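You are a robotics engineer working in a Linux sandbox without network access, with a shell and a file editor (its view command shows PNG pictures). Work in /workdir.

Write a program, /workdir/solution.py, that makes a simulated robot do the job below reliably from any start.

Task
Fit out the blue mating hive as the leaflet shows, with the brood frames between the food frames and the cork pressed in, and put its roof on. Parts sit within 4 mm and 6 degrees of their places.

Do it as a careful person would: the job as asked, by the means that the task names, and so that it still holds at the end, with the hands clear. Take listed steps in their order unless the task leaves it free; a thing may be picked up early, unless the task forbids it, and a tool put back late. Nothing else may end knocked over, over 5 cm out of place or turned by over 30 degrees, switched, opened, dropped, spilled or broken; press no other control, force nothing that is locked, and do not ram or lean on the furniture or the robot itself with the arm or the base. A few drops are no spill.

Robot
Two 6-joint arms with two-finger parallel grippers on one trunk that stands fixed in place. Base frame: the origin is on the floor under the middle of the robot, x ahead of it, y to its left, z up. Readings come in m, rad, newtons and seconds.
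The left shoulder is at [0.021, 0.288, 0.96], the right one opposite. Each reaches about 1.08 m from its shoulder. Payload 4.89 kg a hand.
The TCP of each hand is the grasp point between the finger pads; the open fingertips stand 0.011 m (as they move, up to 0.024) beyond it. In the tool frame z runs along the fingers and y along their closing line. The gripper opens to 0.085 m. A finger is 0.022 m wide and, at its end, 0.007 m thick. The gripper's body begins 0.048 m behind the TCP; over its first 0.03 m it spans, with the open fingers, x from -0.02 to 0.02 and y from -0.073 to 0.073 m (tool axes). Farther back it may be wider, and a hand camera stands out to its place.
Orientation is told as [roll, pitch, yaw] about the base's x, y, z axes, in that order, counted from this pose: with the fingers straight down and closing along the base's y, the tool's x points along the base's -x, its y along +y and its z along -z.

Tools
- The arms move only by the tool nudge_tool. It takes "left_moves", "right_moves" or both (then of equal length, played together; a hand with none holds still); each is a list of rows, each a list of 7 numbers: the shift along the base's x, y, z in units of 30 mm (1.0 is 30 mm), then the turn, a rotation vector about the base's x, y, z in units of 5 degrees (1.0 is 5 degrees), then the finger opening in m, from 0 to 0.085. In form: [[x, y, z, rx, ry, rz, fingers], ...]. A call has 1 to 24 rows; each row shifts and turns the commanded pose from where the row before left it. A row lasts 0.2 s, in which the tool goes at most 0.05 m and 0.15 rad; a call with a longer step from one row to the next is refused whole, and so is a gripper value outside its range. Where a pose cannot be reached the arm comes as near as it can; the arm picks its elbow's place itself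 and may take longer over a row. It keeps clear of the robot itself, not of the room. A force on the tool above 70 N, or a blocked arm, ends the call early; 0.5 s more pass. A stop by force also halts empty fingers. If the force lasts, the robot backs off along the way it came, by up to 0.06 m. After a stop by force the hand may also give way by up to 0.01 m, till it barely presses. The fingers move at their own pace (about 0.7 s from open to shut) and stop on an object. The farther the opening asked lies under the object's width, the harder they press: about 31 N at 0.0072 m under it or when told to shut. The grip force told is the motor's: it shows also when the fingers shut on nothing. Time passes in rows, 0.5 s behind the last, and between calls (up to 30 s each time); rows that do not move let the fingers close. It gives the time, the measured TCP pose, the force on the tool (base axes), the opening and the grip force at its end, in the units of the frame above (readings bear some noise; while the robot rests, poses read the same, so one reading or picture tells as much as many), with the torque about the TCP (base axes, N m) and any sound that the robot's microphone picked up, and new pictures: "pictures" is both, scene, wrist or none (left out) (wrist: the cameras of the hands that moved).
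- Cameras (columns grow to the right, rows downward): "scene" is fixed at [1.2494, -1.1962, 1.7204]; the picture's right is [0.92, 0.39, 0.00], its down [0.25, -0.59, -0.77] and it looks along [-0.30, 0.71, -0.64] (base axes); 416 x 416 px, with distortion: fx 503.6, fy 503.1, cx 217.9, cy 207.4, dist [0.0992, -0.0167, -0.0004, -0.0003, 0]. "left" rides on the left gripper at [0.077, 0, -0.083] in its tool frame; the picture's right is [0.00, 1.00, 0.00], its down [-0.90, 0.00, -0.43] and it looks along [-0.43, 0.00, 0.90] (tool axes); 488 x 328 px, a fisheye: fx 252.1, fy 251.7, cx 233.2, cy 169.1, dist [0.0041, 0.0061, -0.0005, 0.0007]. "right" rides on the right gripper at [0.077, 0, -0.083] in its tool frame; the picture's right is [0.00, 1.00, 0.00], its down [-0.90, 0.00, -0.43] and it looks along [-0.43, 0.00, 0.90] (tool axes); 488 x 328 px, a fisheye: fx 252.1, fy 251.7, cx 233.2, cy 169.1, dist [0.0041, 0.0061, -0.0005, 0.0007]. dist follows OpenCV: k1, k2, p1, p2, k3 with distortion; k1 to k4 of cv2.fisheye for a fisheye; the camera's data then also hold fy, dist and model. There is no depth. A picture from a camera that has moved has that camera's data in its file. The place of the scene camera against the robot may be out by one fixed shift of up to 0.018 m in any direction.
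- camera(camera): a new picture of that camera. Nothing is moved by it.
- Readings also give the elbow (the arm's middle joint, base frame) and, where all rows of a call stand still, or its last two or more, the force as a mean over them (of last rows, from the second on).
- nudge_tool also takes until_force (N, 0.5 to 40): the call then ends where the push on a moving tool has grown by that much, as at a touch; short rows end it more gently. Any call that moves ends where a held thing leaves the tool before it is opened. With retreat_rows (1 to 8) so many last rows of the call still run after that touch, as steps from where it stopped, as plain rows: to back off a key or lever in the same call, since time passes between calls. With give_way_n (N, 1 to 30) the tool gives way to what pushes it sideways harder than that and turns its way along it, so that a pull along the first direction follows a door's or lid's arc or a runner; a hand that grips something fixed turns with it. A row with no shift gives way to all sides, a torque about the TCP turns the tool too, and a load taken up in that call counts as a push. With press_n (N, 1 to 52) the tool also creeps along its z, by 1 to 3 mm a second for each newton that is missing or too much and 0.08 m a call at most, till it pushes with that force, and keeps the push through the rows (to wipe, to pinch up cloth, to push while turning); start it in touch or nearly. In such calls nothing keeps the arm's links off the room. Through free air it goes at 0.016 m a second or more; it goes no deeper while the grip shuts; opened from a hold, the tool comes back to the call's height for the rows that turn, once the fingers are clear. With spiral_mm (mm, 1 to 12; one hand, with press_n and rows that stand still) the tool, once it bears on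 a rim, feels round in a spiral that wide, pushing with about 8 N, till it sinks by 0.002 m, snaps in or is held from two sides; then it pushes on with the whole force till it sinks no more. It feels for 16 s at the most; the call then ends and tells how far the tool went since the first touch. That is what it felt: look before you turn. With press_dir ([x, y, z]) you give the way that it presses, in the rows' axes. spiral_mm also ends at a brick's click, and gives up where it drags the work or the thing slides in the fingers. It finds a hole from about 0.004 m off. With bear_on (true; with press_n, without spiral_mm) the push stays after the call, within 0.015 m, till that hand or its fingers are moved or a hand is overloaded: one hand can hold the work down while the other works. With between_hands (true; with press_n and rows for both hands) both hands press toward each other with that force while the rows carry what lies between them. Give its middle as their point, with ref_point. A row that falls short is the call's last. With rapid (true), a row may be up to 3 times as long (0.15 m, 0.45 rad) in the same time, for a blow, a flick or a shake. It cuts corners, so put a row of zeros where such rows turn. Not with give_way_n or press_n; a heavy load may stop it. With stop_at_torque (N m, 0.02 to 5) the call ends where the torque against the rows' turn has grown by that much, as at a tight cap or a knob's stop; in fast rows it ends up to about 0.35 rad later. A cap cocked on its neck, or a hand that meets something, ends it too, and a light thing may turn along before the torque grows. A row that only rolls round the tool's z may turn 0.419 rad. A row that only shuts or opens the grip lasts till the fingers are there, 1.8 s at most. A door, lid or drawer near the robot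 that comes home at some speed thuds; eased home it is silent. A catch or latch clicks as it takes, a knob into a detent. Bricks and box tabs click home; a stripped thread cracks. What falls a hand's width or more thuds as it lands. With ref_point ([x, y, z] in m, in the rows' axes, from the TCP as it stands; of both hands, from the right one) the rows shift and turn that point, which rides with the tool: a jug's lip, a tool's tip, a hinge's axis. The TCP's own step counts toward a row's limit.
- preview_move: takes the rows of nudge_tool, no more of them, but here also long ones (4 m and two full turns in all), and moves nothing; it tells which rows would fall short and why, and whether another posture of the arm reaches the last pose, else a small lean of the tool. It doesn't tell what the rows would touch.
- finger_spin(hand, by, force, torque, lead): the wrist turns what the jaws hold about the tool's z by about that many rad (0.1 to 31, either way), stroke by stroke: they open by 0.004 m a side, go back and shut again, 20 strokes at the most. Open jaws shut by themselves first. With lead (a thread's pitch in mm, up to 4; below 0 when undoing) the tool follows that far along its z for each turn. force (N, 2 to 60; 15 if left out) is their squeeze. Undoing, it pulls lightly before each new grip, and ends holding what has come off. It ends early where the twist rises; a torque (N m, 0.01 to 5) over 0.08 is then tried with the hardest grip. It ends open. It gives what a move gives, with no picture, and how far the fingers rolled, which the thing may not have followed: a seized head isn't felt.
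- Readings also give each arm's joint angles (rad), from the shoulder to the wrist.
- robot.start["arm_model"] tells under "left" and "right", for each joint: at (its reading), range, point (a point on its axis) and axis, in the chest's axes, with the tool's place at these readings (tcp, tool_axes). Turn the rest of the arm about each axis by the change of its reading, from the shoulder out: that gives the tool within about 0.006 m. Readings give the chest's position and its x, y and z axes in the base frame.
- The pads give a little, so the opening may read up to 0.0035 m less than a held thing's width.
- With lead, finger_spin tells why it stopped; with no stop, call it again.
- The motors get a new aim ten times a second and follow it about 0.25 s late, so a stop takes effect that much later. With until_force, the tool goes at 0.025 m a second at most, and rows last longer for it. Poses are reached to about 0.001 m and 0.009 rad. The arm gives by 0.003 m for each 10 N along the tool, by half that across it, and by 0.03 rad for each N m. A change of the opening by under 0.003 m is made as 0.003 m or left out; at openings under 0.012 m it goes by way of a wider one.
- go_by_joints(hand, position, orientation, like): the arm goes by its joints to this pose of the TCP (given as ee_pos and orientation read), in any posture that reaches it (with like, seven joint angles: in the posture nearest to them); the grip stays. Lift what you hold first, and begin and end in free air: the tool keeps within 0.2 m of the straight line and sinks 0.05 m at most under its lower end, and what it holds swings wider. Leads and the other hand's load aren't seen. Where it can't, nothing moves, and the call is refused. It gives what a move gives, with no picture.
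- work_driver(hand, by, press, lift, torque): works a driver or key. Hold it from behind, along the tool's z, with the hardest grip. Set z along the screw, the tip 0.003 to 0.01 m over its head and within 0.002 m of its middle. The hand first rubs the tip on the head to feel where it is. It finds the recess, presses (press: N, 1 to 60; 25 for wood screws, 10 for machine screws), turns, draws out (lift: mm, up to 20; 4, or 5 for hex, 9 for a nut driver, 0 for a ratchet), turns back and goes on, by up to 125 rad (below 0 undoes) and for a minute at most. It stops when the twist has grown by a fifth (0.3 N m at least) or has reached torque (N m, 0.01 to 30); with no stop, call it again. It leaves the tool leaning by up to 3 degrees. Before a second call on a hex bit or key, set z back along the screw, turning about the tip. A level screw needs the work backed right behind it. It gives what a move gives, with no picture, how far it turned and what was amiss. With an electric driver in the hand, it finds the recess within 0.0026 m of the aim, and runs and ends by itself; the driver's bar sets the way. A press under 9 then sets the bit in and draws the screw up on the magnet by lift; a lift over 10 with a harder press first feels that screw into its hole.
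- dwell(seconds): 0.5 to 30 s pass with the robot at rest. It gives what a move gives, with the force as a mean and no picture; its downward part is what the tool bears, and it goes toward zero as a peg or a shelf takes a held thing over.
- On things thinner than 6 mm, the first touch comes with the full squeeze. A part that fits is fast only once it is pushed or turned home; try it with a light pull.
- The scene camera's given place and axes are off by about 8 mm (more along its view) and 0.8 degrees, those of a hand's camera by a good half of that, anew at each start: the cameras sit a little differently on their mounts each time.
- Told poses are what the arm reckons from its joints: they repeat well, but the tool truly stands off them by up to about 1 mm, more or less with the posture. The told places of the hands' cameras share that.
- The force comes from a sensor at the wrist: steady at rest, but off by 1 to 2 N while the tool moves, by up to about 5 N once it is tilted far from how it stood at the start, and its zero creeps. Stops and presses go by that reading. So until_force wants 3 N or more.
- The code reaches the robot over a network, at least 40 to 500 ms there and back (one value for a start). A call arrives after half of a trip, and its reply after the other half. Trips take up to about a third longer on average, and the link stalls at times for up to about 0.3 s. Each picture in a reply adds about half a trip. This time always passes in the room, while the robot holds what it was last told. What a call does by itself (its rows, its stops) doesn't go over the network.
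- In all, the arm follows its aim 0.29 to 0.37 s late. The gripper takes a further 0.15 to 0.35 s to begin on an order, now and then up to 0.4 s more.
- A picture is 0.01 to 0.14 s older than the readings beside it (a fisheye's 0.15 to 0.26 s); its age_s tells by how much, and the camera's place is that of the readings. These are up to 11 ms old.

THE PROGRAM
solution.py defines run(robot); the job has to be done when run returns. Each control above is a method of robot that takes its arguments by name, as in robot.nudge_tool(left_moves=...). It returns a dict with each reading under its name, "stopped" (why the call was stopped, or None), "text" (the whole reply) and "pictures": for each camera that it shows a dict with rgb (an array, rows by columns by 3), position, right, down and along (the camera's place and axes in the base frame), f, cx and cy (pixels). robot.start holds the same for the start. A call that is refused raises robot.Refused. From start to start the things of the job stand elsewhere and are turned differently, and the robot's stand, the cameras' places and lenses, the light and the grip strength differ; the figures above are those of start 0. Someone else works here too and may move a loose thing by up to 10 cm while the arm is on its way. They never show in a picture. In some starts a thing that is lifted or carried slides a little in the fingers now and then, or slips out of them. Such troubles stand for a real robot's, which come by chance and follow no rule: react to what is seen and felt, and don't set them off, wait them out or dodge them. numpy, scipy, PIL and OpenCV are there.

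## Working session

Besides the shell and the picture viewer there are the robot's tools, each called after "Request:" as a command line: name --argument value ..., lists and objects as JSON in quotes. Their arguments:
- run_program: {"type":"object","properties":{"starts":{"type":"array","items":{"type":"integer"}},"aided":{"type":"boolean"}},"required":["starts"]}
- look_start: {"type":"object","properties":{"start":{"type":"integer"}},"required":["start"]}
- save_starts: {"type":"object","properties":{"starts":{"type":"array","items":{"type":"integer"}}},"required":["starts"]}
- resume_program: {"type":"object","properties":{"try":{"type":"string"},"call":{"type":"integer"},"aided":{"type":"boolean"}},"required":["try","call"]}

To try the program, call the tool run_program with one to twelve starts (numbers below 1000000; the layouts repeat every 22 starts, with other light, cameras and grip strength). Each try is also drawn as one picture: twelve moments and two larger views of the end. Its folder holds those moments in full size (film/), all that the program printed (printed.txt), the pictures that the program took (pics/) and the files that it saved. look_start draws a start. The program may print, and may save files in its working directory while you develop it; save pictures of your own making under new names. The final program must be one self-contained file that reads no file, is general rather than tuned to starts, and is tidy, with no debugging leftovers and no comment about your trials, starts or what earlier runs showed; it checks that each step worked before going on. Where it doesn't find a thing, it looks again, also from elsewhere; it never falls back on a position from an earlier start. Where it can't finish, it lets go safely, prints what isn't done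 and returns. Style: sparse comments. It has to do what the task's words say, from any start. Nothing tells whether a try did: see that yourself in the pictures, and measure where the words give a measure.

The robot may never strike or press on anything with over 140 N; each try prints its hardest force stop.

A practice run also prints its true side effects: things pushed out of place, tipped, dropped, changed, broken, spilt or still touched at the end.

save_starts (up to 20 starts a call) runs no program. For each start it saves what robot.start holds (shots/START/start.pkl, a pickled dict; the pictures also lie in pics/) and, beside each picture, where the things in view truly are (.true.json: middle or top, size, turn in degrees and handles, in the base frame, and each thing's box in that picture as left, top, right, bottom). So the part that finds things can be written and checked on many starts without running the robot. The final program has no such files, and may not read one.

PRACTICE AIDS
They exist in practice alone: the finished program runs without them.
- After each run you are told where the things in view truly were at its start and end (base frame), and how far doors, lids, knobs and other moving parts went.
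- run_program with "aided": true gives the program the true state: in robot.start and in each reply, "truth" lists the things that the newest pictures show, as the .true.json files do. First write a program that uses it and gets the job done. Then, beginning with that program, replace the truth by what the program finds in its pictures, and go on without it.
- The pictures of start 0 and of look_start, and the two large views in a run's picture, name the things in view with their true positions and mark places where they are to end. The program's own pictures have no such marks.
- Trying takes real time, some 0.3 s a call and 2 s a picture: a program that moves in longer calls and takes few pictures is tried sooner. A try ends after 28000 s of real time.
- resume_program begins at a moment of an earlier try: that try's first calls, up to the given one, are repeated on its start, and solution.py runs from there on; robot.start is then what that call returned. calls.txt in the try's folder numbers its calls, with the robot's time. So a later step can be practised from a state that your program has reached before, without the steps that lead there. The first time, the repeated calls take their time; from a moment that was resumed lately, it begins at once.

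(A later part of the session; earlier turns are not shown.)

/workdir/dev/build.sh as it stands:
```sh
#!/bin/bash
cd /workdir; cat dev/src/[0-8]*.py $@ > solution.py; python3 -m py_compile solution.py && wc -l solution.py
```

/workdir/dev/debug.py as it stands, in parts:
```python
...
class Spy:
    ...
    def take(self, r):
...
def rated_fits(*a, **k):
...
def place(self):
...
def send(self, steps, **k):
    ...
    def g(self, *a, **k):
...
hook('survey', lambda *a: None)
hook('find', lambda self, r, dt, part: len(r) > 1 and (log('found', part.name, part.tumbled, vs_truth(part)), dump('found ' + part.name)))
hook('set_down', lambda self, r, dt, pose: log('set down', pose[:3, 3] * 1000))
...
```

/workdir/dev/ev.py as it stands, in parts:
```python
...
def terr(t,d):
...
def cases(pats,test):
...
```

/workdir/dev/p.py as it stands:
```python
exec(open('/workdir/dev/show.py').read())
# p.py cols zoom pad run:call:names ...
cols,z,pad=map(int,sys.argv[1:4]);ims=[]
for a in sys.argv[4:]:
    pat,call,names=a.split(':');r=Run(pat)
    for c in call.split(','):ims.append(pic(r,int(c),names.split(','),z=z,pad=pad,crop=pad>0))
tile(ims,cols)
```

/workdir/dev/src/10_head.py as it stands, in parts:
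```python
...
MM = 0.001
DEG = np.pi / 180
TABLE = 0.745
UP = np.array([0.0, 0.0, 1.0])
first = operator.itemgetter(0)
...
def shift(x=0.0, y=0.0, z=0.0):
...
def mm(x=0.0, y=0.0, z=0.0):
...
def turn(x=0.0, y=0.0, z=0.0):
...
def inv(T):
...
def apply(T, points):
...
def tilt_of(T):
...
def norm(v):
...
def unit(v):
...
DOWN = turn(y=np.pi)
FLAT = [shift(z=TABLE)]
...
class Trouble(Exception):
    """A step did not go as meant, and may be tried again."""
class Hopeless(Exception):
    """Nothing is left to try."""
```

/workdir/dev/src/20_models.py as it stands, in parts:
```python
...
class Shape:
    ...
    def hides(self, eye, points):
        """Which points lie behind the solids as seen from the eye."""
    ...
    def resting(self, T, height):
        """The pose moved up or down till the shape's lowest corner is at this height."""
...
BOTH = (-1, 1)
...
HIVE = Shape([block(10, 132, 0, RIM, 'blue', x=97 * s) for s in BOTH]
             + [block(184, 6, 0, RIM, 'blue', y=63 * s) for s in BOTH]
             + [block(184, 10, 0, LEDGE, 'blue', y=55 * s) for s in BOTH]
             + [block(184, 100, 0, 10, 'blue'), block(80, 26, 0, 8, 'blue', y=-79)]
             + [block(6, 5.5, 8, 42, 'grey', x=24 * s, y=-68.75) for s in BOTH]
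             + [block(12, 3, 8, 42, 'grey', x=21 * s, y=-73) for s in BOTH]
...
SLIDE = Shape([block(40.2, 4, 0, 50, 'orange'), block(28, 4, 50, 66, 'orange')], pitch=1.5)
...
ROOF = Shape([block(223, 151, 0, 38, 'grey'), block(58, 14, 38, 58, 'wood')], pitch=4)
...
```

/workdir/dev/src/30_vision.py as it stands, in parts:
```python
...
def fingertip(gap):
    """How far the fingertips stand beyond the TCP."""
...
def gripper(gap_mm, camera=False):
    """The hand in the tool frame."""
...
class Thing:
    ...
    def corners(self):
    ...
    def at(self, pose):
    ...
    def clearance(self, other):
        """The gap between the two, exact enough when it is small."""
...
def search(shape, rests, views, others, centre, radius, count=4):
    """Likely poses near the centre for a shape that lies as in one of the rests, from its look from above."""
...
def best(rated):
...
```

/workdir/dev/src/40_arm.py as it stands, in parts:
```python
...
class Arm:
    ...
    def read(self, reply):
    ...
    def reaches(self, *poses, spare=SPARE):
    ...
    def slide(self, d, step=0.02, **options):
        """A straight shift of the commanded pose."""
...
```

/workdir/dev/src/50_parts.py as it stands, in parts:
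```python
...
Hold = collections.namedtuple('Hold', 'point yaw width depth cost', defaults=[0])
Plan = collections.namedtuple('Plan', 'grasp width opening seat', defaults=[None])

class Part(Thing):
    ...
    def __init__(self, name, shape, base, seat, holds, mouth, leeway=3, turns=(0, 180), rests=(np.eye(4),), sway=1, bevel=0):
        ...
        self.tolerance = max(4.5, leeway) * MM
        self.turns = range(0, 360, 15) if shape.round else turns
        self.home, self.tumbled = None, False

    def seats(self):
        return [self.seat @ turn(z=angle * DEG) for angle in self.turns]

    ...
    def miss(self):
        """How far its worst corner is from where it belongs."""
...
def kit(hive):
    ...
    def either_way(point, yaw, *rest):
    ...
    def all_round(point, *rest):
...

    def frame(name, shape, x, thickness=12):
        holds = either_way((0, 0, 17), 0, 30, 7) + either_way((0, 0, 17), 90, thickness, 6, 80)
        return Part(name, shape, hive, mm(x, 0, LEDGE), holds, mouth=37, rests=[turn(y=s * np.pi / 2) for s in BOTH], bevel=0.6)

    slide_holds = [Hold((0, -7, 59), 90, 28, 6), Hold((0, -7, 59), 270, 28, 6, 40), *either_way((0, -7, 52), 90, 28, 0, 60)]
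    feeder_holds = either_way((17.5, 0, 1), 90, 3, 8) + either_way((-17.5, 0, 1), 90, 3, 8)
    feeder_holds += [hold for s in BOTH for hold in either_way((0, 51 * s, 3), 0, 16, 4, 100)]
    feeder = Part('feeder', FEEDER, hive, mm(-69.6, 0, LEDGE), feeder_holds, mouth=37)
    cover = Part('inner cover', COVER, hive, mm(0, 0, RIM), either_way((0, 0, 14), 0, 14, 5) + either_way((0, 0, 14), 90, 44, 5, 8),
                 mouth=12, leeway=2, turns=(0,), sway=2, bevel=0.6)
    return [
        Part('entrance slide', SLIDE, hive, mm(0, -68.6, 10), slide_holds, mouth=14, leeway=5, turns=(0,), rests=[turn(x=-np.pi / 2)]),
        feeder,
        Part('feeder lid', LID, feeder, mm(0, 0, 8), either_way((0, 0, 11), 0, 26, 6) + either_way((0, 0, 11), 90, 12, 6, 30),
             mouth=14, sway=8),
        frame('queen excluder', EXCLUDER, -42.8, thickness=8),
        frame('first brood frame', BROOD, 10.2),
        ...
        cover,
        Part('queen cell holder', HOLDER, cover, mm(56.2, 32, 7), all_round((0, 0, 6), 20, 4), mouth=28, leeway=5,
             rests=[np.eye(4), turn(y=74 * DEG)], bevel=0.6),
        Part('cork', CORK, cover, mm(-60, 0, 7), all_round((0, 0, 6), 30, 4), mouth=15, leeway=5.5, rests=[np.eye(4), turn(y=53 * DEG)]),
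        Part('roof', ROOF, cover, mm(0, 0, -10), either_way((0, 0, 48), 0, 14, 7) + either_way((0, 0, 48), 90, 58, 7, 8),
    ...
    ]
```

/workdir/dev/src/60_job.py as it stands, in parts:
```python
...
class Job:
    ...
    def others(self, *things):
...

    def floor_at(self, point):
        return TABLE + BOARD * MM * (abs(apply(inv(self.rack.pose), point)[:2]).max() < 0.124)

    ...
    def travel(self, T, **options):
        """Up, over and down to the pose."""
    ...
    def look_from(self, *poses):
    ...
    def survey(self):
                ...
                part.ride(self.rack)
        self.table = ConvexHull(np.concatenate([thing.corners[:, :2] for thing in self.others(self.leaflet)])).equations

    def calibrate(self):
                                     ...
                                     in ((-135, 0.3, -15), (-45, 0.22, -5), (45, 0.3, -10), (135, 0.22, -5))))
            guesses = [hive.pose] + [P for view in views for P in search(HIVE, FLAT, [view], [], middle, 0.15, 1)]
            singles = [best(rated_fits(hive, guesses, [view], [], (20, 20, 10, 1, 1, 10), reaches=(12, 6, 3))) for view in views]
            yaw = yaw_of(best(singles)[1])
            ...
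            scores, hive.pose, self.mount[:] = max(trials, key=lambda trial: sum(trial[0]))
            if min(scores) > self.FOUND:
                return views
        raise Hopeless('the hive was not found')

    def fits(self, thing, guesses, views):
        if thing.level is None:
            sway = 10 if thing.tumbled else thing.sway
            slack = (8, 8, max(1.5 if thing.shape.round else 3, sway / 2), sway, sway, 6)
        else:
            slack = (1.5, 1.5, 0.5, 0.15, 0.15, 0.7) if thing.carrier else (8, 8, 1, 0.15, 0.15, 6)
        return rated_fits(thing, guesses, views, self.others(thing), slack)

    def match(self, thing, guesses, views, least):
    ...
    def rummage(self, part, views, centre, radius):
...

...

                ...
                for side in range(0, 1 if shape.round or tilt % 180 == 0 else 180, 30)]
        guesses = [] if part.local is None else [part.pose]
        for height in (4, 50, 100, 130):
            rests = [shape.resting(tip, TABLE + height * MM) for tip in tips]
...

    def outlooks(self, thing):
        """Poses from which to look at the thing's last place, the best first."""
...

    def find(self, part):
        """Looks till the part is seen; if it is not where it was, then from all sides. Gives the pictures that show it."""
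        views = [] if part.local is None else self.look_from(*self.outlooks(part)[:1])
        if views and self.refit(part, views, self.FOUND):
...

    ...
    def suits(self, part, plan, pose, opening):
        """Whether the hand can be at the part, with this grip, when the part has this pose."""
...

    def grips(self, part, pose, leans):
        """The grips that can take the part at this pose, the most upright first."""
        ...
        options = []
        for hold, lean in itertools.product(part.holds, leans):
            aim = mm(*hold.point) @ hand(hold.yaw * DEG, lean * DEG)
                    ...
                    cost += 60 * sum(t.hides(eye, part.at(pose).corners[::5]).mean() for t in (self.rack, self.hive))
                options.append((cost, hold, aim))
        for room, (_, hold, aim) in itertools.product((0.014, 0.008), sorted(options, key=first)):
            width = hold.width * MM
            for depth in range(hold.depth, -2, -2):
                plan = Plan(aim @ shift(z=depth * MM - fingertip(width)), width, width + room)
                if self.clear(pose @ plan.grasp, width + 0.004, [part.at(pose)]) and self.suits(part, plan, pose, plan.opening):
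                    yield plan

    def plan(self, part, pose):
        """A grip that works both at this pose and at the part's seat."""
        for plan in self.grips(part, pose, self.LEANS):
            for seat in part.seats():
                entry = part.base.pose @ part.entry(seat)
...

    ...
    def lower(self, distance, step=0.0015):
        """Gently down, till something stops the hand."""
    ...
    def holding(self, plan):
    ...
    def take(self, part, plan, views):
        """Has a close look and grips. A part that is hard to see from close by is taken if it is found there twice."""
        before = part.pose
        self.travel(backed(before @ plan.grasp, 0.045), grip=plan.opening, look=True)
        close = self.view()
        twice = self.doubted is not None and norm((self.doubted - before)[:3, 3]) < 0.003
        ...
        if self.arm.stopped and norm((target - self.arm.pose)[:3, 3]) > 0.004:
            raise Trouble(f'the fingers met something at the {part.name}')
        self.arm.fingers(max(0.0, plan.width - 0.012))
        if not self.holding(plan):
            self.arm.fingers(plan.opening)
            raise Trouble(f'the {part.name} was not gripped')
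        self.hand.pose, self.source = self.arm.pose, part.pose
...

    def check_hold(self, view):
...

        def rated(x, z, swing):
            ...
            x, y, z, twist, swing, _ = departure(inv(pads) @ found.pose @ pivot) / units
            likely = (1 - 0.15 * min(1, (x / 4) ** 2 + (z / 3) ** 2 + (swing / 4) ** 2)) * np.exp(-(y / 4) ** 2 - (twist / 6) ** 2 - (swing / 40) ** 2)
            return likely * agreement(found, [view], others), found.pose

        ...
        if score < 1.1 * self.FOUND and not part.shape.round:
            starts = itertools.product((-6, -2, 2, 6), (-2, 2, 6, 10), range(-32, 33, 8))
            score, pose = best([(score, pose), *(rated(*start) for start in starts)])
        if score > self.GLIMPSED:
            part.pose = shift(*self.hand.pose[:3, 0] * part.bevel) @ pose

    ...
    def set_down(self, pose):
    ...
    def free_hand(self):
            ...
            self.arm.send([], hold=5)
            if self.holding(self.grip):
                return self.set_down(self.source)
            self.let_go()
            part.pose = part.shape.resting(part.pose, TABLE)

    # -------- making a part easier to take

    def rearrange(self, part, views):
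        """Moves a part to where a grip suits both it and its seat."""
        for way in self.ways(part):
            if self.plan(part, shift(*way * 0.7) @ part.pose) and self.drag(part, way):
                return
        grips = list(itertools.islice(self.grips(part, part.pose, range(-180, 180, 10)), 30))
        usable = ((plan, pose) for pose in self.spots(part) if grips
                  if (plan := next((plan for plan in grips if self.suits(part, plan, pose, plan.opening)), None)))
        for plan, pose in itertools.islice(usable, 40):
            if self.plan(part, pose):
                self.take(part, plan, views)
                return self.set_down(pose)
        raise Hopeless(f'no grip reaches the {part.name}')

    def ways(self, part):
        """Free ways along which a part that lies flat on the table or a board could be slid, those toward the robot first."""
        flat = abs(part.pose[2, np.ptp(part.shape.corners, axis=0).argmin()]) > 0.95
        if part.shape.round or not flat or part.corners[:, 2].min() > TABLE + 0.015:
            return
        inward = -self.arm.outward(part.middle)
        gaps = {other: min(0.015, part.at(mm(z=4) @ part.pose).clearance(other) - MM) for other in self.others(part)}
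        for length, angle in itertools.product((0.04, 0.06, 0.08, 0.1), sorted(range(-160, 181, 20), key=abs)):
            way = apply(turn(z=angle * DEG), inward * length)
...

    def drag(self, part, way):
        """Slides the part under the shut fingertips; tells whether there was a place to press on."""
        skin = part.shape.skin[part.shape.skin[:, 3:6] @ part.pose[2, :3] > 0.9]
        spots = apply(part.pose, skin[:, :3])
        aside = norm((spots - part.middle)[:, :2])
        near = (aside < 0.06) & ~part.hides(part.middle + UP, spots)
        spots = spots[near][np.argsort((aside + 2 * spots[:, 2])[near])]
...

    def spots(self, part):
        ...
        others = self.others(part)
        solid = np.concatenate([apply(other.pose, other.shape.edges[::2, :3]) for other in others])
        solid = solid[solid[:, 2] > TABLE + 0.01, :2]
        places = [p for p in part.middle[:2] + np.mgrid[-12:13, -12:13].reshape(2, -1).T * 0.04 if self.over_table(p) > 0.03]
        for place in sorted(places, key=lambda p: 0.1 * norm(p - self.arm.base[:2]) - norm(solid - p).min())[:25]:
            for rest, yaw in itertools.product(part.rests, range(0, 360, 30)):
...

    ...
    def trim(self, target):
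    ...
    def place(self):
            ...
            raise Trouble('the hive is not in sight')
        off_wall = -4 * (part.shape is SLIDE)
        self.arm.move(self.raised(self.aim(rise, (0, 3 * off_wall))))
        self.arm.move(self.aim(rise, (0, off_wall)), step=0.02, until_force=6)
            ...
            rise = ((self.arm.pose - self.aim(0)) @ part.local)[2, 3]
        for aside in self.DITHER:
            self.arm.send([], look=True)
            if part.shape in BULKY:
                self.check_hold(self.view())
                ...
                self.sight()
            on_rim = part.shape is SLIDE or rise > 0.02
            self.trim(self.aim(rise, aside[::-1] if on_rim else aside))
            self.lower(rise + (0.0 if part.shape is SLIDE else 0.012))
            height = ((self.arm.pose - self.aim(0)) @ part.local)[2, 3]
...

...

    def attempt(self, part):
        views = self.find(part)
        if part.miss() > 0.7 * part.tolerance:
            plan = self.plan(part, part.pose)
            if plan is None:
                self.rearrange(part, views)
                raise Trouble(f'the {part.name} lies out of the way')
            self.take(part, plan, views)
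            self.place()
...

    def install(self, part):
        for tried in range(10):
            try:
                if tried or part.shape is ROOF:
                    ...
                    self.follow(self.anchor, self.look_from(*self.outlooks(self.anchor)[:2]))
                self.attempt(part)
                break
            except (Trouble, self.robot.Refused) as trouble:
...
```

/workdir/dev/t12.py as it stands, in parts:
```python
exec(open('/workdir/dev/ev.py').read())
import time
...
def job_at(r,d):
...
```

View /workdir/view/m.png

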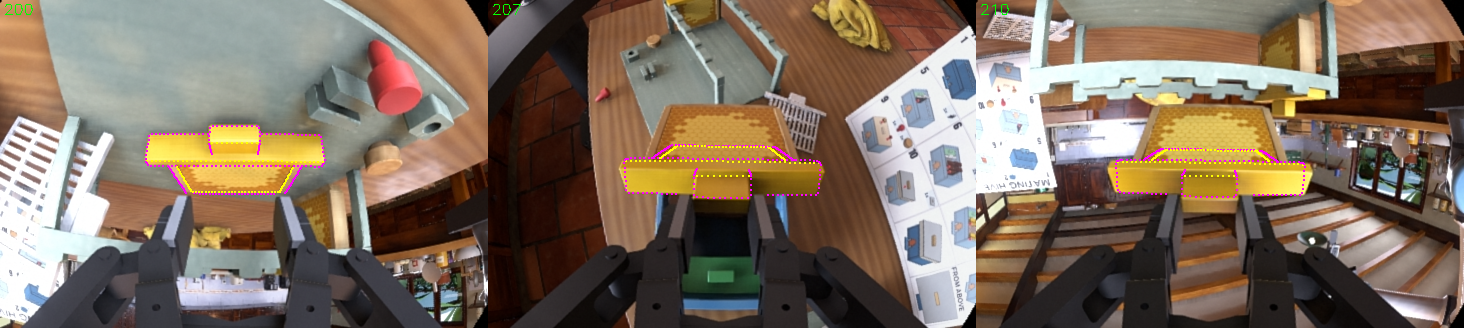

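```bash
cd /workdir && cp -r dev/src dev/old/src_024 && python3 - <<'E'
import sys;sys.path.insert(0,'/workdir/dev');from ed import sub
sub('50',
("Plan = collections.namedtuple('Plan', 'grasp width opening seat', defaults=[None])","Plan = collections.namedtuple('Plan', 'grasp width opening kind seat', defaults=[None])"),
("        self.home, self.tumbled = None, False\n","        self.home, self.tumbled, self.tried = None, False, collections.Counter()\n"),
("""    def frame(name, shape, x, thickness=12):
        holds = either_way((0, 0, 17), 0, 30, 7) + either_way((0, 0, 17), 90, thickness, 6, 80)
""","""    def spare(points, yaw, width, depth):
        return [hold for point in points for hold in either_way(point, yaw, width, depth, 100)]

    def frame(name, shape, x, handle=12, bar=20, body=16):
        holds = either_way((0, 0, 17), 0, 30, 7) + either_way((0, 0, 17), 90, handle, 6, 80)
        holds += spare([(0, y, 4) for y in (-52, -32, 32, 52)], 90, bar, 6) + spare([(0, -42, -40), (0, 42, -40), (0, 0, -70)], 90, body, 10)
"""),
("""    feeder_holds = either_way""","""    slide_holds += spare([(0, 0, 58), (-14, 0, 25), (14, 0, 25), (0, 0, 8)], 0, 4, 8)
    feeder_holds = either_way"""),
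("""    feeder_holds += [hold for s in BOTH for hold in either_way((0, 51 * s, 3), 0, 16, 4, 100)]
""","""    feeder_holds += spare([(0, -51, 3), (0, 51, 3)], 0, 16, 4) + spare([(0, y, z) for y in (-36, 0, 36) for z in (-52, -2)], 90, 38, 8)
    lid_holds = either_way((0, 0, 11), 0, 26, 6) + either_way((0, 0, 11), 90, 12, 6, 30) + spare([(0, y, -2) for y in (-36, 0, 36)], 90, 38, 8)
"""),
("turns=(0,), rests=[turn(x=-np.pi / 2)]),","turns=(0,),\n             rests=[np.eye(4), turn(x=-np.pi / 2)]),"),
("""mm(0, 0, 8), either_way((0, 0, 11), 0, 26, 6) + either_way((0, 0, 11), 90, 12, 6, 30),
             mouth=14, sway=8),""","""mm(0, 0, 8), lid_holds, mouth=14, sway=8),"""),
("EXCLUDER, -42.8, thickness=8)","EXCLUDER, -42.8, handle=8, bar=8, body=4)"),
("all_round((0, 0, 6), 20, 4), mouth=28, leeway=5,\n             rests","all_round((0, 0, 6), 20, 4) + all_round((0, 0, -12), 11, 4, 100),\n             mouth=28, leeway=5, rests"),
("all_round((0, 0, 6), 30, 4), mouth=15, leeway=5.5,","all_round((0, 0, 6), 30, 4) + all_round((0, 0, -10), 20, 8, 100),\n             mouth=15, leeway=5.5,"),
)
sub('60',
("self.table = ConvexHull(np.concatenate([thing.corners[:, :2] for thing in self.others(self.leaflet)])).equations",
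 "corners = np.concatenate([thing.corners for thing in self.others()])\n        self.table = ConvexHull(corners[corners[:, 2] < TABLE + 0.03, :2]).equations"),
("""            guesses = [hive.pose] + [P for view in views for P in search(HIVE, FLAT, [view], [], middle, 0.15, 1)]
""","""            guesses = [mm(*aside) @ hive.pose for aside in itertools.product((-20, 0, 20), repeat=2)]
            guesses += [P for view in views for P in search(HIVE, FLAT, [view], [], middle, 0.15, 3)]
"""),
("            if min(scores) > self.FOUND:\n","            if min(scores) > 0.45 * max(*scores, 0.55):\n"),
("""        if thing.level is None:
            sway = 10 if thing.tumbled else thing.sway
            slack = (8, 8, max(1.5 if thing.shape.round else 3, sway / 2), sway, sway, 6)
        else:
            slack = (1.5, 1.5, 0.5, 0.15, 0.15, 0.7) if thing.carrier else (8, 8, 1, 0.15, 0.15, 6)
        return rated_fits(thing, guesses, views, self.others(thing), slack)
""","""        \"\"\"Rated fits that keep to what is known of how the thing stands.\"\"\"
        within = functools.partial(rated_fits, thing, guesses, views, self.others(thing))
        if thing.level is None:
            sway = 10 if thing.tumbled else thing.sway
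            return within((8, 8, max(1.5 if thing.shape.round else 3, sway / 2), sway, sway, 6))
        shifted = [] if thing.carrier else within((8, 8, 1, 0.15, 0.15, 6))
        return within((1.5, 1.5, 0.5, 0.15, 0.15, 0.7)) + [(score - 0.03, pose) for score, pose in shifted]
"""),
("""        guesses = [] if part.local is None else [part.pose]
""","""        guesses = [] if part.local is None else [mm(*aside) @ pose for pose in (part.pose, shape.resting(part.pose, TABLE + 0.005))
                                                 for aside in itertools.product((-12, 0, 12), repeat=2)]
"""),
("""    def find(self, part):
""","""    def find(self, part, doubt=False):
"""),
("views = [] if part.local is None else self.look_from(*self.outlooks(part)[:1])","views = [] if part.local is None or doubt else self.look_from(*self.outlooks(part)[:1])"),
("""                options.append((cost, hold, aim))
        for room, (_, hold, aim) in itertools.product((0.014, 0.008), sorted(options, key=first)):
            width = hold.width * MM
            for depth in range(hold.depth, -2, -2):
                plan = Plan(aim @ shift(z=depth * MM - fingertip(width)), width, width + room)
""","""                kind = hold, round(lean / 20)
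                options.append((cost + 12 * part.tried[kind], hold, kind, aim))
        for room, (_, hold, kind, aim) in itertools.product((0.014, 0.008), sorted(options, key=first)):
            width = hold.width * MM
            for depth in range(hold.depth, -2, -2):
                plan = Plan(aim @ shift(z=depth * MM - fingertip(width)), width, width + room, kind)
"""),
("""        for plan in self.grips(part, pose, self.LEANS):
""","""        for plan in self.grips(part, pose, [hold for hold in part.holds if hold.cost < 100], self.LEANS):
"""),
("def grips(self, part, pose, leans):","def grips(self, part, pose, holds, leans):"),
("itertools.product(part.holds, leans)","itertools.product(holds, leans)"),
("""        before = part.pose
        self.travel(""","""        before = part.pose
        part.tried[plan.kind] += 1
        self.travel("""),
("""            raise Trouble(f'the fingers met something at the {part.name}')
""","""            raise Trouble(f'the fingers met something at the {part.name}')
        if np.ptp(part.corners[:, 2]) < 0.012:
            self.lower(0.008)
            self.arm.slide(UP * 0.002)
"""),
("""            starts = itertools.product((-6, -2, 2, 6), (-2, 2, 6, 10), range(-32, 33, 8))
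            score, pose = best([(score, pose), *(rated(*start) for start in starts)])
""","""            starts = itertools.product((-6, -2, 2, 6), (-2, 2, 6, 10), range(-72, 73, 8))
            score, pose = best([(score, pose), *(rated(*start) for start in starts)])
"""),
("""            likely = (1 - 0.15 * min(1, (x / 4) ** 2 + (z / 3) ** 2 + (swing / 4) ** 2)) * np.exp(-(y / 4) ** 2 - (twist / 6) ** 2 - (swing / 40) ** 2)
""","""            likely = (1 - 0.15 * min(1, (x / 4) ** 2 + (z / 3) ** 2)) * (1 - 0.45 * min(1, (swing / 10) ** 2))
            likely *= np.exp(-(y / 4) ** 2 - (twist / 6) ** 2)
"""),
("""            if self.holding(self.grip):
                return self.set_down(self.source)
""","""            if self.holding(self.grip):
                grip = self.grip._replace(grasp=inv(part.local))
                poses = itertools.chain([self.source], self.spots(part))
                return self.set_down(next((pose for _, pose, _ in self.stagings(part, [grip], poses, 45 * DEG)), self.source))
"""),
("""    def rearrange(self, part, views):
        \"\"\"Moves a part to where a grip suits both it and its seat.\"\"\"
        for way in self.ways(part):
            if self.plan(part, shift(*way * 0.7) @ part.pose) and self.drag(part, way):
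                return
        grips = list(itertools.islice(self.grips(part, part.pose, range(-180, 180, 10)), 30))
        usable = ((plan, pose) for pose in self.spots(part) if grips
                  if (plan := next((plan for plan in grips if self.suits(part, plan, pose, plan.opening)), None)))
        for plan, pose in itertools.islice(usable, 40):
            if self.plan(part, pose):
                self.take(part, plan, views)
                return self.set_down(pose)
        raise Hopeless(f'no grip reaches the {part.name}')
""","""    def awkwardness(self, part, pose):
        \"\"\"From 0 for a part that an upright hand can lift to 3 for one that no single grip gets to its seat.\"\"\"
        plan = self.plan(part, pose)
        covered = any(part.at(mm(z=z) @ pose).clearance(other) < -0.002 for z in range(20, 100, 10) for other in self.others(part))
        return 2 if plan is None and not covered else 3 if plan is None else covered + max(0, tilt_of(plan.grasp @ DOWN) - 27 * DEG)

    def pull_out(self, part):
        \"\"\"Slides a part to where it is easier to take, if there is such a place.\"\"\"
        now = self.awkwardness(part, part.pose)
        rated = [(self.awkwardness(part, shift(*way * 0.7) @ part.pose), way) for way in self.ways(part)] if now > 0.1 else []
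        return any(self.drag(part, way) for then, way in sorted(rated, key=first) if then < now - 0.1)

    def regrip(self, part, views):
        \"\"\"Takes the part by whatever is in reach and puts it down afresh, best so that one grip then gets it to its seat.\"\"\"
        grips = {}
        for plan in itertools.islice(self.grips(part, part.pose, part.holds, range(-180, 180, 10)), 300):
            grips.setdefault(plan.kind, plan)
        options = [option for slant in (0, 45 * DEG) if grips
                   for option in itertools.islice(self.stagings(part, grips.values(), self.spots(part), slant), 30)]
        if not options:
            raise Trouble(f'no grip reaches the {part.name}')
        plan, pose, _ = next((option for option in options if self.plan(part, option[2])), options[-1])
        self.take(part, plan, views)
        self.set_down(pose)

    def stagings(self, part, grips, rests, slant):
        \"\"\"For each rest, a grip and a pose to let go at: the rest itself, or a slanted one from which the part tips over to it.\"\"\"
        for rest in rests:
            middle, floor = shift(*apply(rest, part.shape.middle)), part.at(rest).corners[:, 2].min()
            for plan in grips:
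                T = rest @ plan.grasp
                pose, excess = rest, tilt_of(T @ DOWN) - 55 * DEG
                if 0 < excess < slant and floor < TABLE + 0.012:
                    pose = part.shape.resting(middle @ turn(*unit(np.cross(UP, T[:3, 2])) * excess) @ inv(middle) @ rest, floor)
                if self.suits(part, plan, pose, plan.opening):
                    yield plan, pose, rest
                    break
"""),
("itertools.product((0.04, 0.06, 0.08, 0.1), sorted","itertools.product((0.04, 0.06, 0.09, 0.12), sorted"),
("""        off_wall = -4 * (part.shape is SLIDE)
""","""        if not self.arm.reaches(self.aim(rise), spare=-0.01) or tilt_of(self.aim(rise) @ DOWN) > 70 * DEG:
            raise Trouble(f'the {part.name} has swung in the fingers')
        off_wall = -4 * (part.shape is SLIDE)
"""),
("""        for aside in self.DITHER:
            self.arm.send([], look=True)
""","""        over_rim, within = iter(self.DITHER[:9] if part.shape is SLIDE else self.DITHER), iter(self.DITHER)
        while aside := next(over_rim if (on_rim := part.shape is SLIDE or rise > 0.025) else within, None):
            self.arm.send([], look=True)
"""),
("""            on_rim = part.shape is SLIDE or rise > 0.02
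            self.trim(self.aim(rise, aside[::-1] if on_rim else aside))
""","""            self.trim(self.aim(rise, np.multiply(aside[::-1] if on_rim else aside, 1 + (part.shape is ROOF))))
"""),
("""    def attempt(self, part):
        views = self.find(part)
        if part.miss() > 0.7 * part.tolerance:
            plan = self.plan(part, part.pose)
            if plan is None:
                self.rearrange(part, views)
                raise Trouble(f'the {part.name} lies out of the way')
""","""    def attempt(self, part, doubt):
        views = self.find(part, doubt)
        if part.miss() > 0.7 * part.tolerance:
            if self.pull_out(part):
                raise Trouble(f'the {part.name} lies out of the way')
            plan = self.plan(part, part.pose)
            if plan is None:
                self.regrip(part, views)
                raise Trouble(f'the {part.name} lies the wrong way')
"""),
("        for tried in range(10):\n","        for tried in range(12):\n"),
("                self.attempt(part)\n","                self.attempt(part, doubt=tried > 1)\n"),
("        over_rim, within = iter(self.DITHER[:9] if part.shape is SLIDE else self.DITHER), iter(self.DITHER)\n","        over_rim, within = iter(self.DITHER), iter(self.DITHER)\n"),
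)
E
sed -i "s/^hook('rearrange'.*/hook('regrip', lambda self, r, dt, part, views: log('regripped', part.name, f'{dt:.1f}s'))/; s/hook('find', lambda self, r, dt, part:/hook('find', lambda self, r, dt, part, *a:/" dev/debug.py
sed -i 's/job.grip=Plan(\*d\[.grip.\])/job.grip=Plan(*d["grip"][:3],None,d["grip"][-1])/' dev/t13.py
sed -i 's/job.table=ConvexHull.*/C=np.concatenate([t.corners for t in job.others()]);job.table=ConvexHull(C[C[:,2]<TABLE+.03,:2]).equations/' dev/t12.py
(python3 dev/t13.py '022*,024_start52,024_start4[47],023_start38' slide > /tmp/a 2>&1 &  python3 dev/t13.py '022_start6,020_start[01],024_start35' lid,food,brood > /tmp/b 2>&1; wait); cat /tmp/a /tmp/b | cut -c1-170
```

```text
022_start6 15 entrance slide 0.76 [  2.9   2.2   0.4] 8/4 [  2.4   0.1   0.2  -0.5  -3.7  -0.1]
022_start6 18 entrance slide 0.63 [  2.7   2.0   0.0] 6/2 [  2.6  -0.3   0.3  -0.7  -3.8   0.0]
023_start38 43 entrance slide 0.49 [ 36.5  88.5  -3.6] 6/4 [ -1.2   0.5   8.0   0.1  -1.7  -0.0]
slide 16 score [ 23.5  28.1  54.7] wide 0.19 tilt [  0.6   2.9] xy [  0.9   3.5]
022_start6 15 entrance slide 0.76 [  2.9   2.2   0.4] 8/4 [  2.4   0.1   0.2  -0.5  -3.7  -0.1]
022_start6 18 entrance slide 0.63 [  2.7   2.0   0.0] 6/2 [  2.6  -0.3   0.3  -0.7  -3.8   0.0]
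Traceback (most recent call last):
  File "/workdir/dev/t13.py", line 5, in <module>
    job=job_at(r,d);p=next(p for p in job.parts if p.name==d['held']);job.grip=Plan(*d["grip"][:3],None,d["grip"][-1]);job.held=p
                                                                                     ~^^^^^^^^
KeyError: 'grip'
```

```bash
cd /workdir && grep -H ' plan .* lean [2-6][0-9]' runs/02[0134]*/log.txt runs/01[89]*/log.txt | sed 's/runs.//; s/.log.txt:.[0-9]*. *plan//; s/grasp//; s/tip.*//' | awk '{printf "%s; ", $0} END{print ""}'; python3 dev/t13.py '022_start6,021_start1*,024_start35' lid,food 2>&1 | cut -c1-150
```

```text
020_start17 roof w 14  yaw 180 lean 25 ; 020_start2 roof w 58  yaw -90 lean 40 ; 020_start20 roof w 58  yaw -90 lean 45 ; 020_start4 roof w 14  yaw 180 lean 20 ; 021_start0 roof w 58  yaw -90 lean 35 ; 021_start0 roof w 58  yaw -90 lean 30 ; 021_start14 queen cell holder w 20  yaw 180 lean 25 ; 021_start14 roof w 14  yaw 180 lean 35 ; 021_start19 roof w 14  yaw 0 lean 35 ; 021_start5 roof w 14  yaw 180 lean 35 ; 021_start7 roof w 58  yaw 90 lean 45 ; 023_start33 roof w 58  yaw -90 lean 40 ; 023_start34 roof w 58  yaw 90 lean 45 ; 023_start37 roof w 14  yaw 0 lean 20 ; 023_start38 roof w 14  yaw 180 lean 35 ; 023_start8 roof w 14  yaw 0 lean 35 ; 023_start9 roof w 58  yaw 90 lean 55 ; 024_start32 roof w 14  yaw 0 lean 25 ; 024_start35 roof w 14  yaw 0 lean 45 ; 024_start44 roof w 58  yaw -90 lean 50 ; 024_start46 roof w 58  yaw -90 lean 40 ; 024_start47 roof w 14  yaw 0 lean 35 ; 024_start48 roof w 14  yaw 0 lean 35 ; 024_start49 roof w 14  yaw 180 lean 35 ; 024_start50 roof w 14  yaw 0 lean 35 ; 024_start51 roof w 58  yaw 90 lean 45 ; 024_start53 roof w 58  yaw 90 lean 55 ; 018_start1 inner cover w 14  yaw 0 lean 25 ; 018_start14 queen cell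 holder w 20  yaw 180 lean 25 ; 018_start17 queen cell holder w 20  yaw 0 lean 25 ; 018_start17 queen cell holder w 20  yaw 0 lean 25 ; 
022_start6 15 entrance slide 0.76 [  2.9   2.2   0.4] 8/4 [  2.4   0.1   0.2  -0.5  -3.7  -0.1]
022_start6 18 entrance slide 0.63 [  2.7   2.0   0.0] 6/2 [  2.6  -0.3   0.3  -0.7  -3.8   0.0]
021_start14 17 entrance slide 0.61 [  3.7  -1.7   2.1] 6/5 [  5.0   0.0   1.1   0.6   0.9   0.1]
024_start35 76 feeder lid 0.40 [ -1.7  -0.7   1.0] 6/2 [  1.9  -0.2  -0.5  -0.0  -5.4  -0.1]
slide 10 score [ 54.5  56.7  65.7] wide 0.0 tilt [  0.7   4.0] xy [  1.2   3.7]
lid 14 score [ 28.0  32.8  42.9] wide 0.14 tilt [  1.7   3.0] xy [  0.9   1.7]
frame 22 score [ 39.1  39.8  50.1] wide 0.09 tilt [  0.3   0.7] xy [  0.7   1.4]
```

```bash
cd /workdir && python3 - <<'E'
import sys;sys.path.insert(0,'/workdir/dev');from ed import sub
sub('60',
("""        \"\"\"From 0 for a part that an upright hand can lift to 3 for one that no single grip gets to its seat.\"\"\"
""","""        \"\"\"Grows with the lean that the hand needs, if something stands over the part, and most if no grip gets it to its seat.\"\"\"
"""),
("return 2 if plan is None and not covered else 3 if plan is None else covered + max(0, tilt_of(plan.grasp @ DOWN) - 27 * DEG)",
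 "return covered + (2 if plan is None else max(0, tilt_of(plan.grasp @ DOWN) - 36 * DEG))"),
("if now > 0.1 else []","if now > 0.3 else []"),
)
E
cat > dev/t18.py <<'E'
# offline: what would be done at each 'found' dump of tumbled parts
__name__='x'
exec(open('/workdir/dev/t12.py').read())
L=[(n,r,d) for n,r,d in cases(sys.argv[1].split(','),lambda d:d['tag'].startswith('found'))]
seen=set()
for n,r,d in L[int(sys.argv[2])::2]:
    job=job_at(r,d);p=next(p for p in job.parts if p.name==d['tag'][6:]);e,x=terr(p,d)
    if norm(e)>.015 or tilt_of(p.pose)<.2 or (n,p.name,round(x['tilt']/20)) in seen:continue
    seen.add((n,p.name,round(x['tilt']/20)))
    p.home=next((q['poses'][p.name] for q in r.dumps if p.name in q['poses']),None);p.tumbled=True
    out=[];t=time.time()
    job.travel=lambda *a,**k:None;job.arm.send=lambda *a,**k:None
    job.take=lambda part,plan,v:out.append('take %s y%d lean %d'%(plan.kind[0].point,plan.kind[0].yaw,plan.kind[1]*20))
    job.set_down=lambda P:out.append('down tilt %.0f z %.0f moved %.0f'%(tilt_of(P)/DEG,(P[2,3]-TABLE)*1000,norm((P-p.pose)[:2,3])*1000))
    P0=p.pose;a=job.awkwardness(p,p.pose)
    if job.pull_out(p):out.append('drag %.0f -> %.1f'%(norm((p.pose-P0)[:3,3])*1000,job.awkwardness(p,p.pose)))
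    elif pl:=job.plan(p,p.pose):out.append('direct %.0f'%(tilt_of(pl.grasp@DOWN)/DEG))
    else:
        try:job.regrip(p,[])
        except Trouble as e:out.append('NONE')
    print(n,d['call'],p.name,'tilt',x['tilt'],'z %.0f'%((x['centre'][2]-TABLE)*1000),'awk %.1f'%a,*out,'%.0fs'%(time.time()-t),flush=True)
E
(python3 dev/t18.py '022*' 0 > /tmp/a 2>&1 &  python3 dev/t18.py '022*' 1 > /tmp/b 2>&1; wait); cat /tmp/a /tmp/b | cut -c1-170
```

```text
022_start18 32 entrance slide tilt 88 z 21 awk 2.0 take (-14, 0, 25) y180 lean -40 down tilt 0 z 8 moved 198 7s
022_start18 135 first brood frame tilt 43 z 119 awk 2.0 take (0, 0, -70) y270 lean 140 down tilt 116 z 41 moved 59 5s
022_start18 289 queen cell holder tilt 90 z 10 awk 2.0 take (0, 0, 6) y150 lean -60 down tilt 0 z 29 moved 199 7s
022_start18 378 cork tilt 180 z 17 awk 1.0 direct 30 4s
022_start3 162 second food frame tilt 89 z 18 awk 3.0 NONE 1s
022_start3 283 cork tilt 180 z 143 awk 2.0 take (0, 0, 6) y195 lean -160 down tilt 96 z 24 moved 202 10s
022_start6 273 first food frame tilt 147 z 57 awk 2.0 NONE 3s
022_start6 432 queen cell holder tilt 73 z 8 awk 2.0 take (0, 0, 6) y345 lean 40 down tilt 74 z 9 moved 484 407s
022_start8 358 cork tilt 0 z 9 awk 0.0 direct 25 2s
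022_start9 103 entrance slide tilt 82 z 8 awk 2.0 take (0, -7, 59) y90 lean 100 down tilt 90 z 2 moved 253 6s
022_start9 382 queen cell holder tilt 180 z 24 awk 2.0 NONE 16s
022_start18 56 feeder tilt 90 z 19 awk 2.0 NONE 0s
022_start18 193 first food frame tilt 87 z 54 awk 2.0 NONE 3s
022_start18 321 queen cell holder tilt 73 z 16 awk 2.0 take (0, 0, 6) y345 lean 100 down tilt 74 z 17 moved 43 30s
022_start18 417 cork tilt 90 z 23 awk 2.0 NONE 24s
022_start2 61 entrance slide tilt 90 z 20 awk 2.0 NONE 3s
022_start6 188 first food frame tilt 89 z 18 awk 3.0 drag 40 -> 1.2 4s
022_start8 426 cork tilt 30 z 141 awk 0.0 direct 10 2s
022_start9 46 entrance slide tilt 79 z 8 awk 2.0 take (0, -7, 59) y270 lean -120 down tilt 90 z 2 moved 14 7s
```

```bash
cd /workdir && python3 dev/p.py 3 1 0 022_start3:162:"second food" 022_start6:273:"first food" 022_start9:382:holder 022_start18:56:feeder 022_start18:193:"first food" 022_start2:61:slide 2>&1 | tail -1
```

```text
(no output)
```

View /workdir/view/m.png

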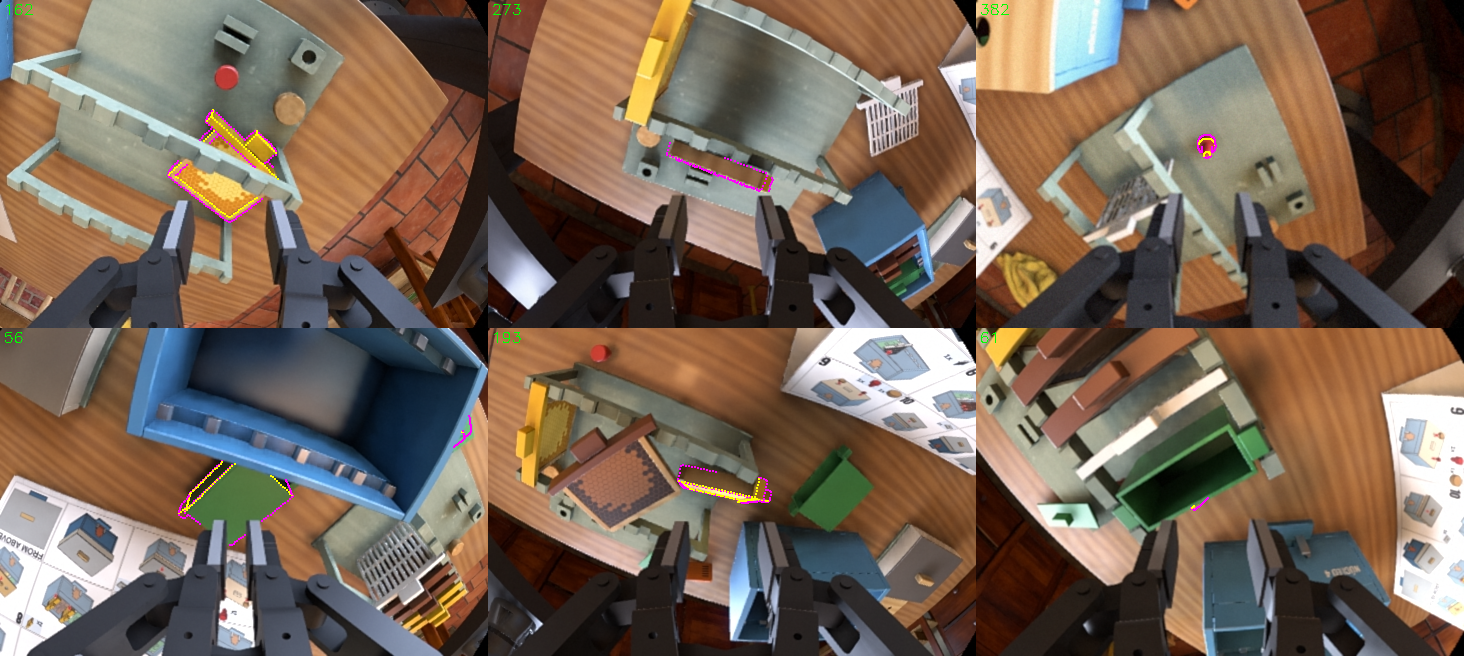

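```bash
cd /workdir && cat > dev/t19.py <<'E'
__name__='x'
exec(open('/workdir/dev/t12.py').read())
for a in sys.argv[1:]:
    n,c=a.split(':');r=Run(n);d=r.get(int(c),'found');job=job_at(r,d);p=next(p for p in job.parts if p.name==d['tag'][6:])
    p.home=next((q['poses'][p.name] for q in r.dumps if p.name in q['poses']),None)
    G={}
    for plan in itertools.islice(job.grips(p,p.pose,p.holds,range(-180,180,10)),300):G.setdefault(plan.kind,plan)
    S=list(job.spots(p))
    print(a,p.name,'grips',len(G),sorted({(k[0].point,k[1]*20) for k in G}),'spots',len(S),'ways',len(list(job.ways(p))))
    print('   tool tilts at rests',sorted({round(tilt_of(R@g.grasp@DOWN)/DEG/5)*5 for R in p.rests for g in G.values()}))
E
python3 dev/t19.py 022_start3:162 022_start6:273 022_start9:382 022_start18:56 022_start18:193 022_start18:417
```

```text
022_start3:162 second food frame grips 0 [] spots 205 ways 8
   tool tilts at rests []
022_start6:273 first food frame grips 0 [] spots 291 ways 0
   tool tilts at rests []
022_start9:382 queen cell holder grips 51 [((0, 0, -12), -180), ((0, 0, -12), -160), ((0, 0, -12), -140), ((0, 0, -12), -120), ((0, 0, -12), 120), ((0, 0, -12), 140), ((0, 0, -12), 160), ((0, 0, 6), -180), ((0, 0, 6), -160), ((0, 0, 6), 160)] spots 553 ways 0
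   tool tilts at rests [100, 105, 110, 115, 120, 125, 130, 135, 140, 145, 150, 155, 160, 180]
022_start18:56 feeder grips 0 [] spots 57 ways 2
   tool tilts at rests []
022_start18:193 first food frame grips 0 [] spots 19 ways 0
   tool tilts at rests []
022_start18:417 cork grips 0 [] spots 428 ways 0
   tool tilts at rests []
```

```bash
cd /workdir && python3 - <<'E'
import sys;sys.path.insert(0,'/workdir/dev');from ed import sub
sub('50',
("spare([(0, y, 4) for y in (-52, -32, 32, 52)], 90, bar, 6) + spare([(0, -42, -40), (0, 42, -40), (0, 0, -70)], 90, body, 10)",
 "spare([(0, y, 5) for y in (-55, -32, 32, 55)], 90, bar, 8) + spare([(0, -44, -40), (0, 44, -40), (0, 0, -71)], 90, body, 12)"))
sub('60',
("""        for rest in rests:
            middle, floor = shift(*apply(rest, part.shape.middle)), part.at(rest).corners[:, 2].min()
            for plan in grips:
                T = rest @ plan.grasp
""","""        for spot in spots:
            middle, floor = shift(*apply(spot, part.shape.middle)), part.at(spot).corners[:, 2].min()
            for plan in grips:
                rest = min((spot @ spin for spin in part.spins), key=lambda P: round((P @ plan.grasp)[2, 2], 1))
                T = rest @ plan.grasp
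"""),
("def stagings(self, part, grips, rests, slant):","def stagings(self, part, grips, spots, slant):"),
('For each rest, a grip and a pose to let go at: the rest itself, or a slanted one from which the part tips over to it.','For each spot: a grip, the pose to let go at, slanted if the hand needs that, and the pose that the part then tips over to.'),
("""        rated = [(self.awkwardness(part, shift(*way * 0.7) @ part.pose), way) for way in self.ways(part)] if now > 0.3 else []
""","""        flat = abs(part.pose[2, np.ptp(part.shape.corners, axis=0).argmin()]) > 0.95
        if now < 0.3 or part.shape.round or not flat or part.corners[:, 2].min() > TABLE + 0.015:
            return False
        rated = [(self.awkwardness(part, shift(*way * 0.7) @ part.pose), way) for way in self.ways(part)]
"""),
("""        flat = abs(part.pose[2, np.ptp(part.shape.corners, axis=0).argmin()]) > 0.95
        if part.shape.round or not flat or part.corners[:, 2].min() > TABLE + 0.015:
            return
""",""),
("Free ways along which a part that lies flat on the table or a board could be slid, those toward the robot first.","Free ways along which a part could be slid, the short ones and those toward the robot first."),
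("""        if not options:
            raise Trouble(""","""        if not options:
            any(self.drag(part, way) for way in self.roomiest(part))
            raise Trouble("""),
("part.shape.skin[:, 3:6] @ part.pose[2, :3] > 0.9]","part.shape.skin[:, 3:6] @ part.pose[2, :3] > 0.7]"),
("near = (aside < 0.06) & ~part.hides(part.middle + UP, spots)","near = (aside < 0.06) & ~part.hides(part.middle + UP, spots + UP * MM)"),
("            any(self.drag(part, way) for way in self.roomiest(part))\n","""            for way in sorted(self.ways(part), key=lambda way: -self.room(part.middle + way, part))[:12]:
                if self.drag(part, way):
                    break
"""),
("""        solid = np.concatenate([apply(other.pose, other.shape.edges[::2, :3]) for other in others])
        solid = solid[solid[:, 2] > TABLE + 0.01, :2]
""",""),
("0.1 * norm(p - self.arm.base[:2]) - norm(solid - p).min()","0.1 * norm(p - self.arm.base[:2]) - self.room(p, part)"),
("""    def floor_at(""","""    def room(self, place, part):
        \"\"\"The level distance from a place to the nearest thing that stands up there, other than the part.\"\"\"
        solid = np.concatenate([apply(other.pose, other.shape.edges[::2, :3]) for other in self.others(part)])
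        return norm(solid[solid[:, 2] > TABLE + 0.01, :2] - place[:2]).min()

    def floor_at("""),
)
sub('50',
("        self.turns = range(0, 360, 15) if shape.round else turns\n","        self.spins = [turn(z=angle * DEG) for angle in (range(0, 360, 15) if shape.round else turns)]\n"),
("[self.seat @ turn(z=angle * DEG) for angle in self.turns]","[self.seat @ spin for spin in self.spins]"))
E
(python3 dev/t18.py '022*' 0 > /tmp/a 2>&1 &  python3 dev/t18.py '022_start[1293]*' 1 > /tmp/b 2>&1; wait); cat /tmp/a /tmp/b | cut -c1-170;  dev/build.sh dev/debug.py
```

```text
Still running in the background as job /tmp/bash_jobs.1000/cc74bcb5e900 (pid 7700).
```

```bash
cat /tmp/bash_jobs.1000/cc74bcb5e900/stdout /tmp/bash_jobs.1000/cc74bcb5e900/stderr | cut -c1-150
```

```text
022_start18 32 entrance slide tilt 88 z 21 awk 2.0 take (-14, 0, 25) y180 lean -40 down tilt 0 z 8 moved 198 6s
022_start18 135 first brood frame tilt 43 z 119 awk 2.0 take (0, 0, -71) y270 lean 140 down tilt 116 z 41 moved 59 6s
022_start18 289 queen cell holder tilt 90 z 10 awk 2.0 take (0, 0, 6) y150 lean -60 down tilt 0 z 29 moved 199 8s
022_start18 378 cork tilt 180 z 17 awk 1.0 direct 30 5s
022_start3 162 second food frame tilt 89 z 18 awk 3.0 NONE 1s
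022_start3 283 cork tilt 180 z 143 awk 2.0 take (0, 0, 6) y195 lean -160 down tilt 96 z 24 moved 202 24s
022_start6 273 first food frame tilt 147 z 57 awk 2.0 NONE 4s
022_start6 432 queen cell holder tilt 73 z 8 awk 2.0 take (0, 0, 6) y165 lean -80 down tilt 74 z 9 moved 486 501s
022_start8 358 cork tilt 0 z 9 awk 0.0 direct 25 2s
022_start9 103 entrance slide tilt 82 z 8 awk 2.0 take (0, -7, 59) y90 lean 100 down tilt 90 z 2 moved 253 5s
022_start9 382 queen cell holder tilt 180 z 24 awk 2.0 NONE 47s
022_start18 56 feeder tilt 90 z 19 awk 2.0 NONE 0s
022_start18 193 first food frame tilt 87 z 54 awk 2.0 take (0, 55, 5) y90 lean -120 down tilt 101 z 42 moved 253 5s
022_start18 321 queen cell holder tilt 73 z 16 awk 2.0 take (0, 0, 6) y345 lean 100 down tilt 74 z 17 moved 43 38s
022_start18 417 cork tilt 90 z 23 awk 2.0 NONE 23s
022_start2 61 entrance slide tilt 90 z 20 awk 2.0 NONE 4s
022_start9 103 entrance slide tilt 82 z 8 awk 2.0 take (0, -7, 59) y90 lean 100 down tilt 90 z 2 moved 253 5s
022_start9 382 queen cell holder tilt 180 z 24 awk 2.0 NONE 54s
1605 solution.py
```

```bash
cd /workdir && python3 - <<'E'
import sys;sys.path.insert(0,'/workdir/dev');from ed import sub
sub('60',
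("""                if 0 < excess < slant and floor < TABLE + 0.012:
                    pose = part.shape.resting(middle @ turn(*unit(np.cross(UP, T[:3, 2])) * excess) @ inv(middle) @ rest, floor)
""","""                if slant and excess < slant and floor < TABLE + 0.012:
                    pose = part.shape.resting(middle @ turn(*unit(np.cross(UP, T[:3, 2])) * max(excess, 0)) @ inv(middle) @ rest, floor)
                    lowest = apply(pose @ plan.grasp, gripper(round(plan.opening / MM)).corners)[:, 2].min()
                    pose = shift(z=np.clip(floor + 0.002 - lowest, 0, 0.015)) @ pose
"""))
E
sed -i "s/^for n,r,d in L\[int(sys.argv\[2\])::2\]:/for n,r,d in L[int(sys.argv[2])::2] if sys.argv[2].isdigit() else [l for l in L if sys.argv[2] in l[2]['tag']]:/" dev/t18.py; timeout 200 python3 dev/t18.py '022_start9' holder; dev/build.sh dev/debug.py
```

```text
022_start9 382 queen cell holder tilt 180 z 24 awk 2.0 take (0, 0, -12) y270 lean -140 down tilt 86 z 26 moved 76 66s
1607 solution.py
```

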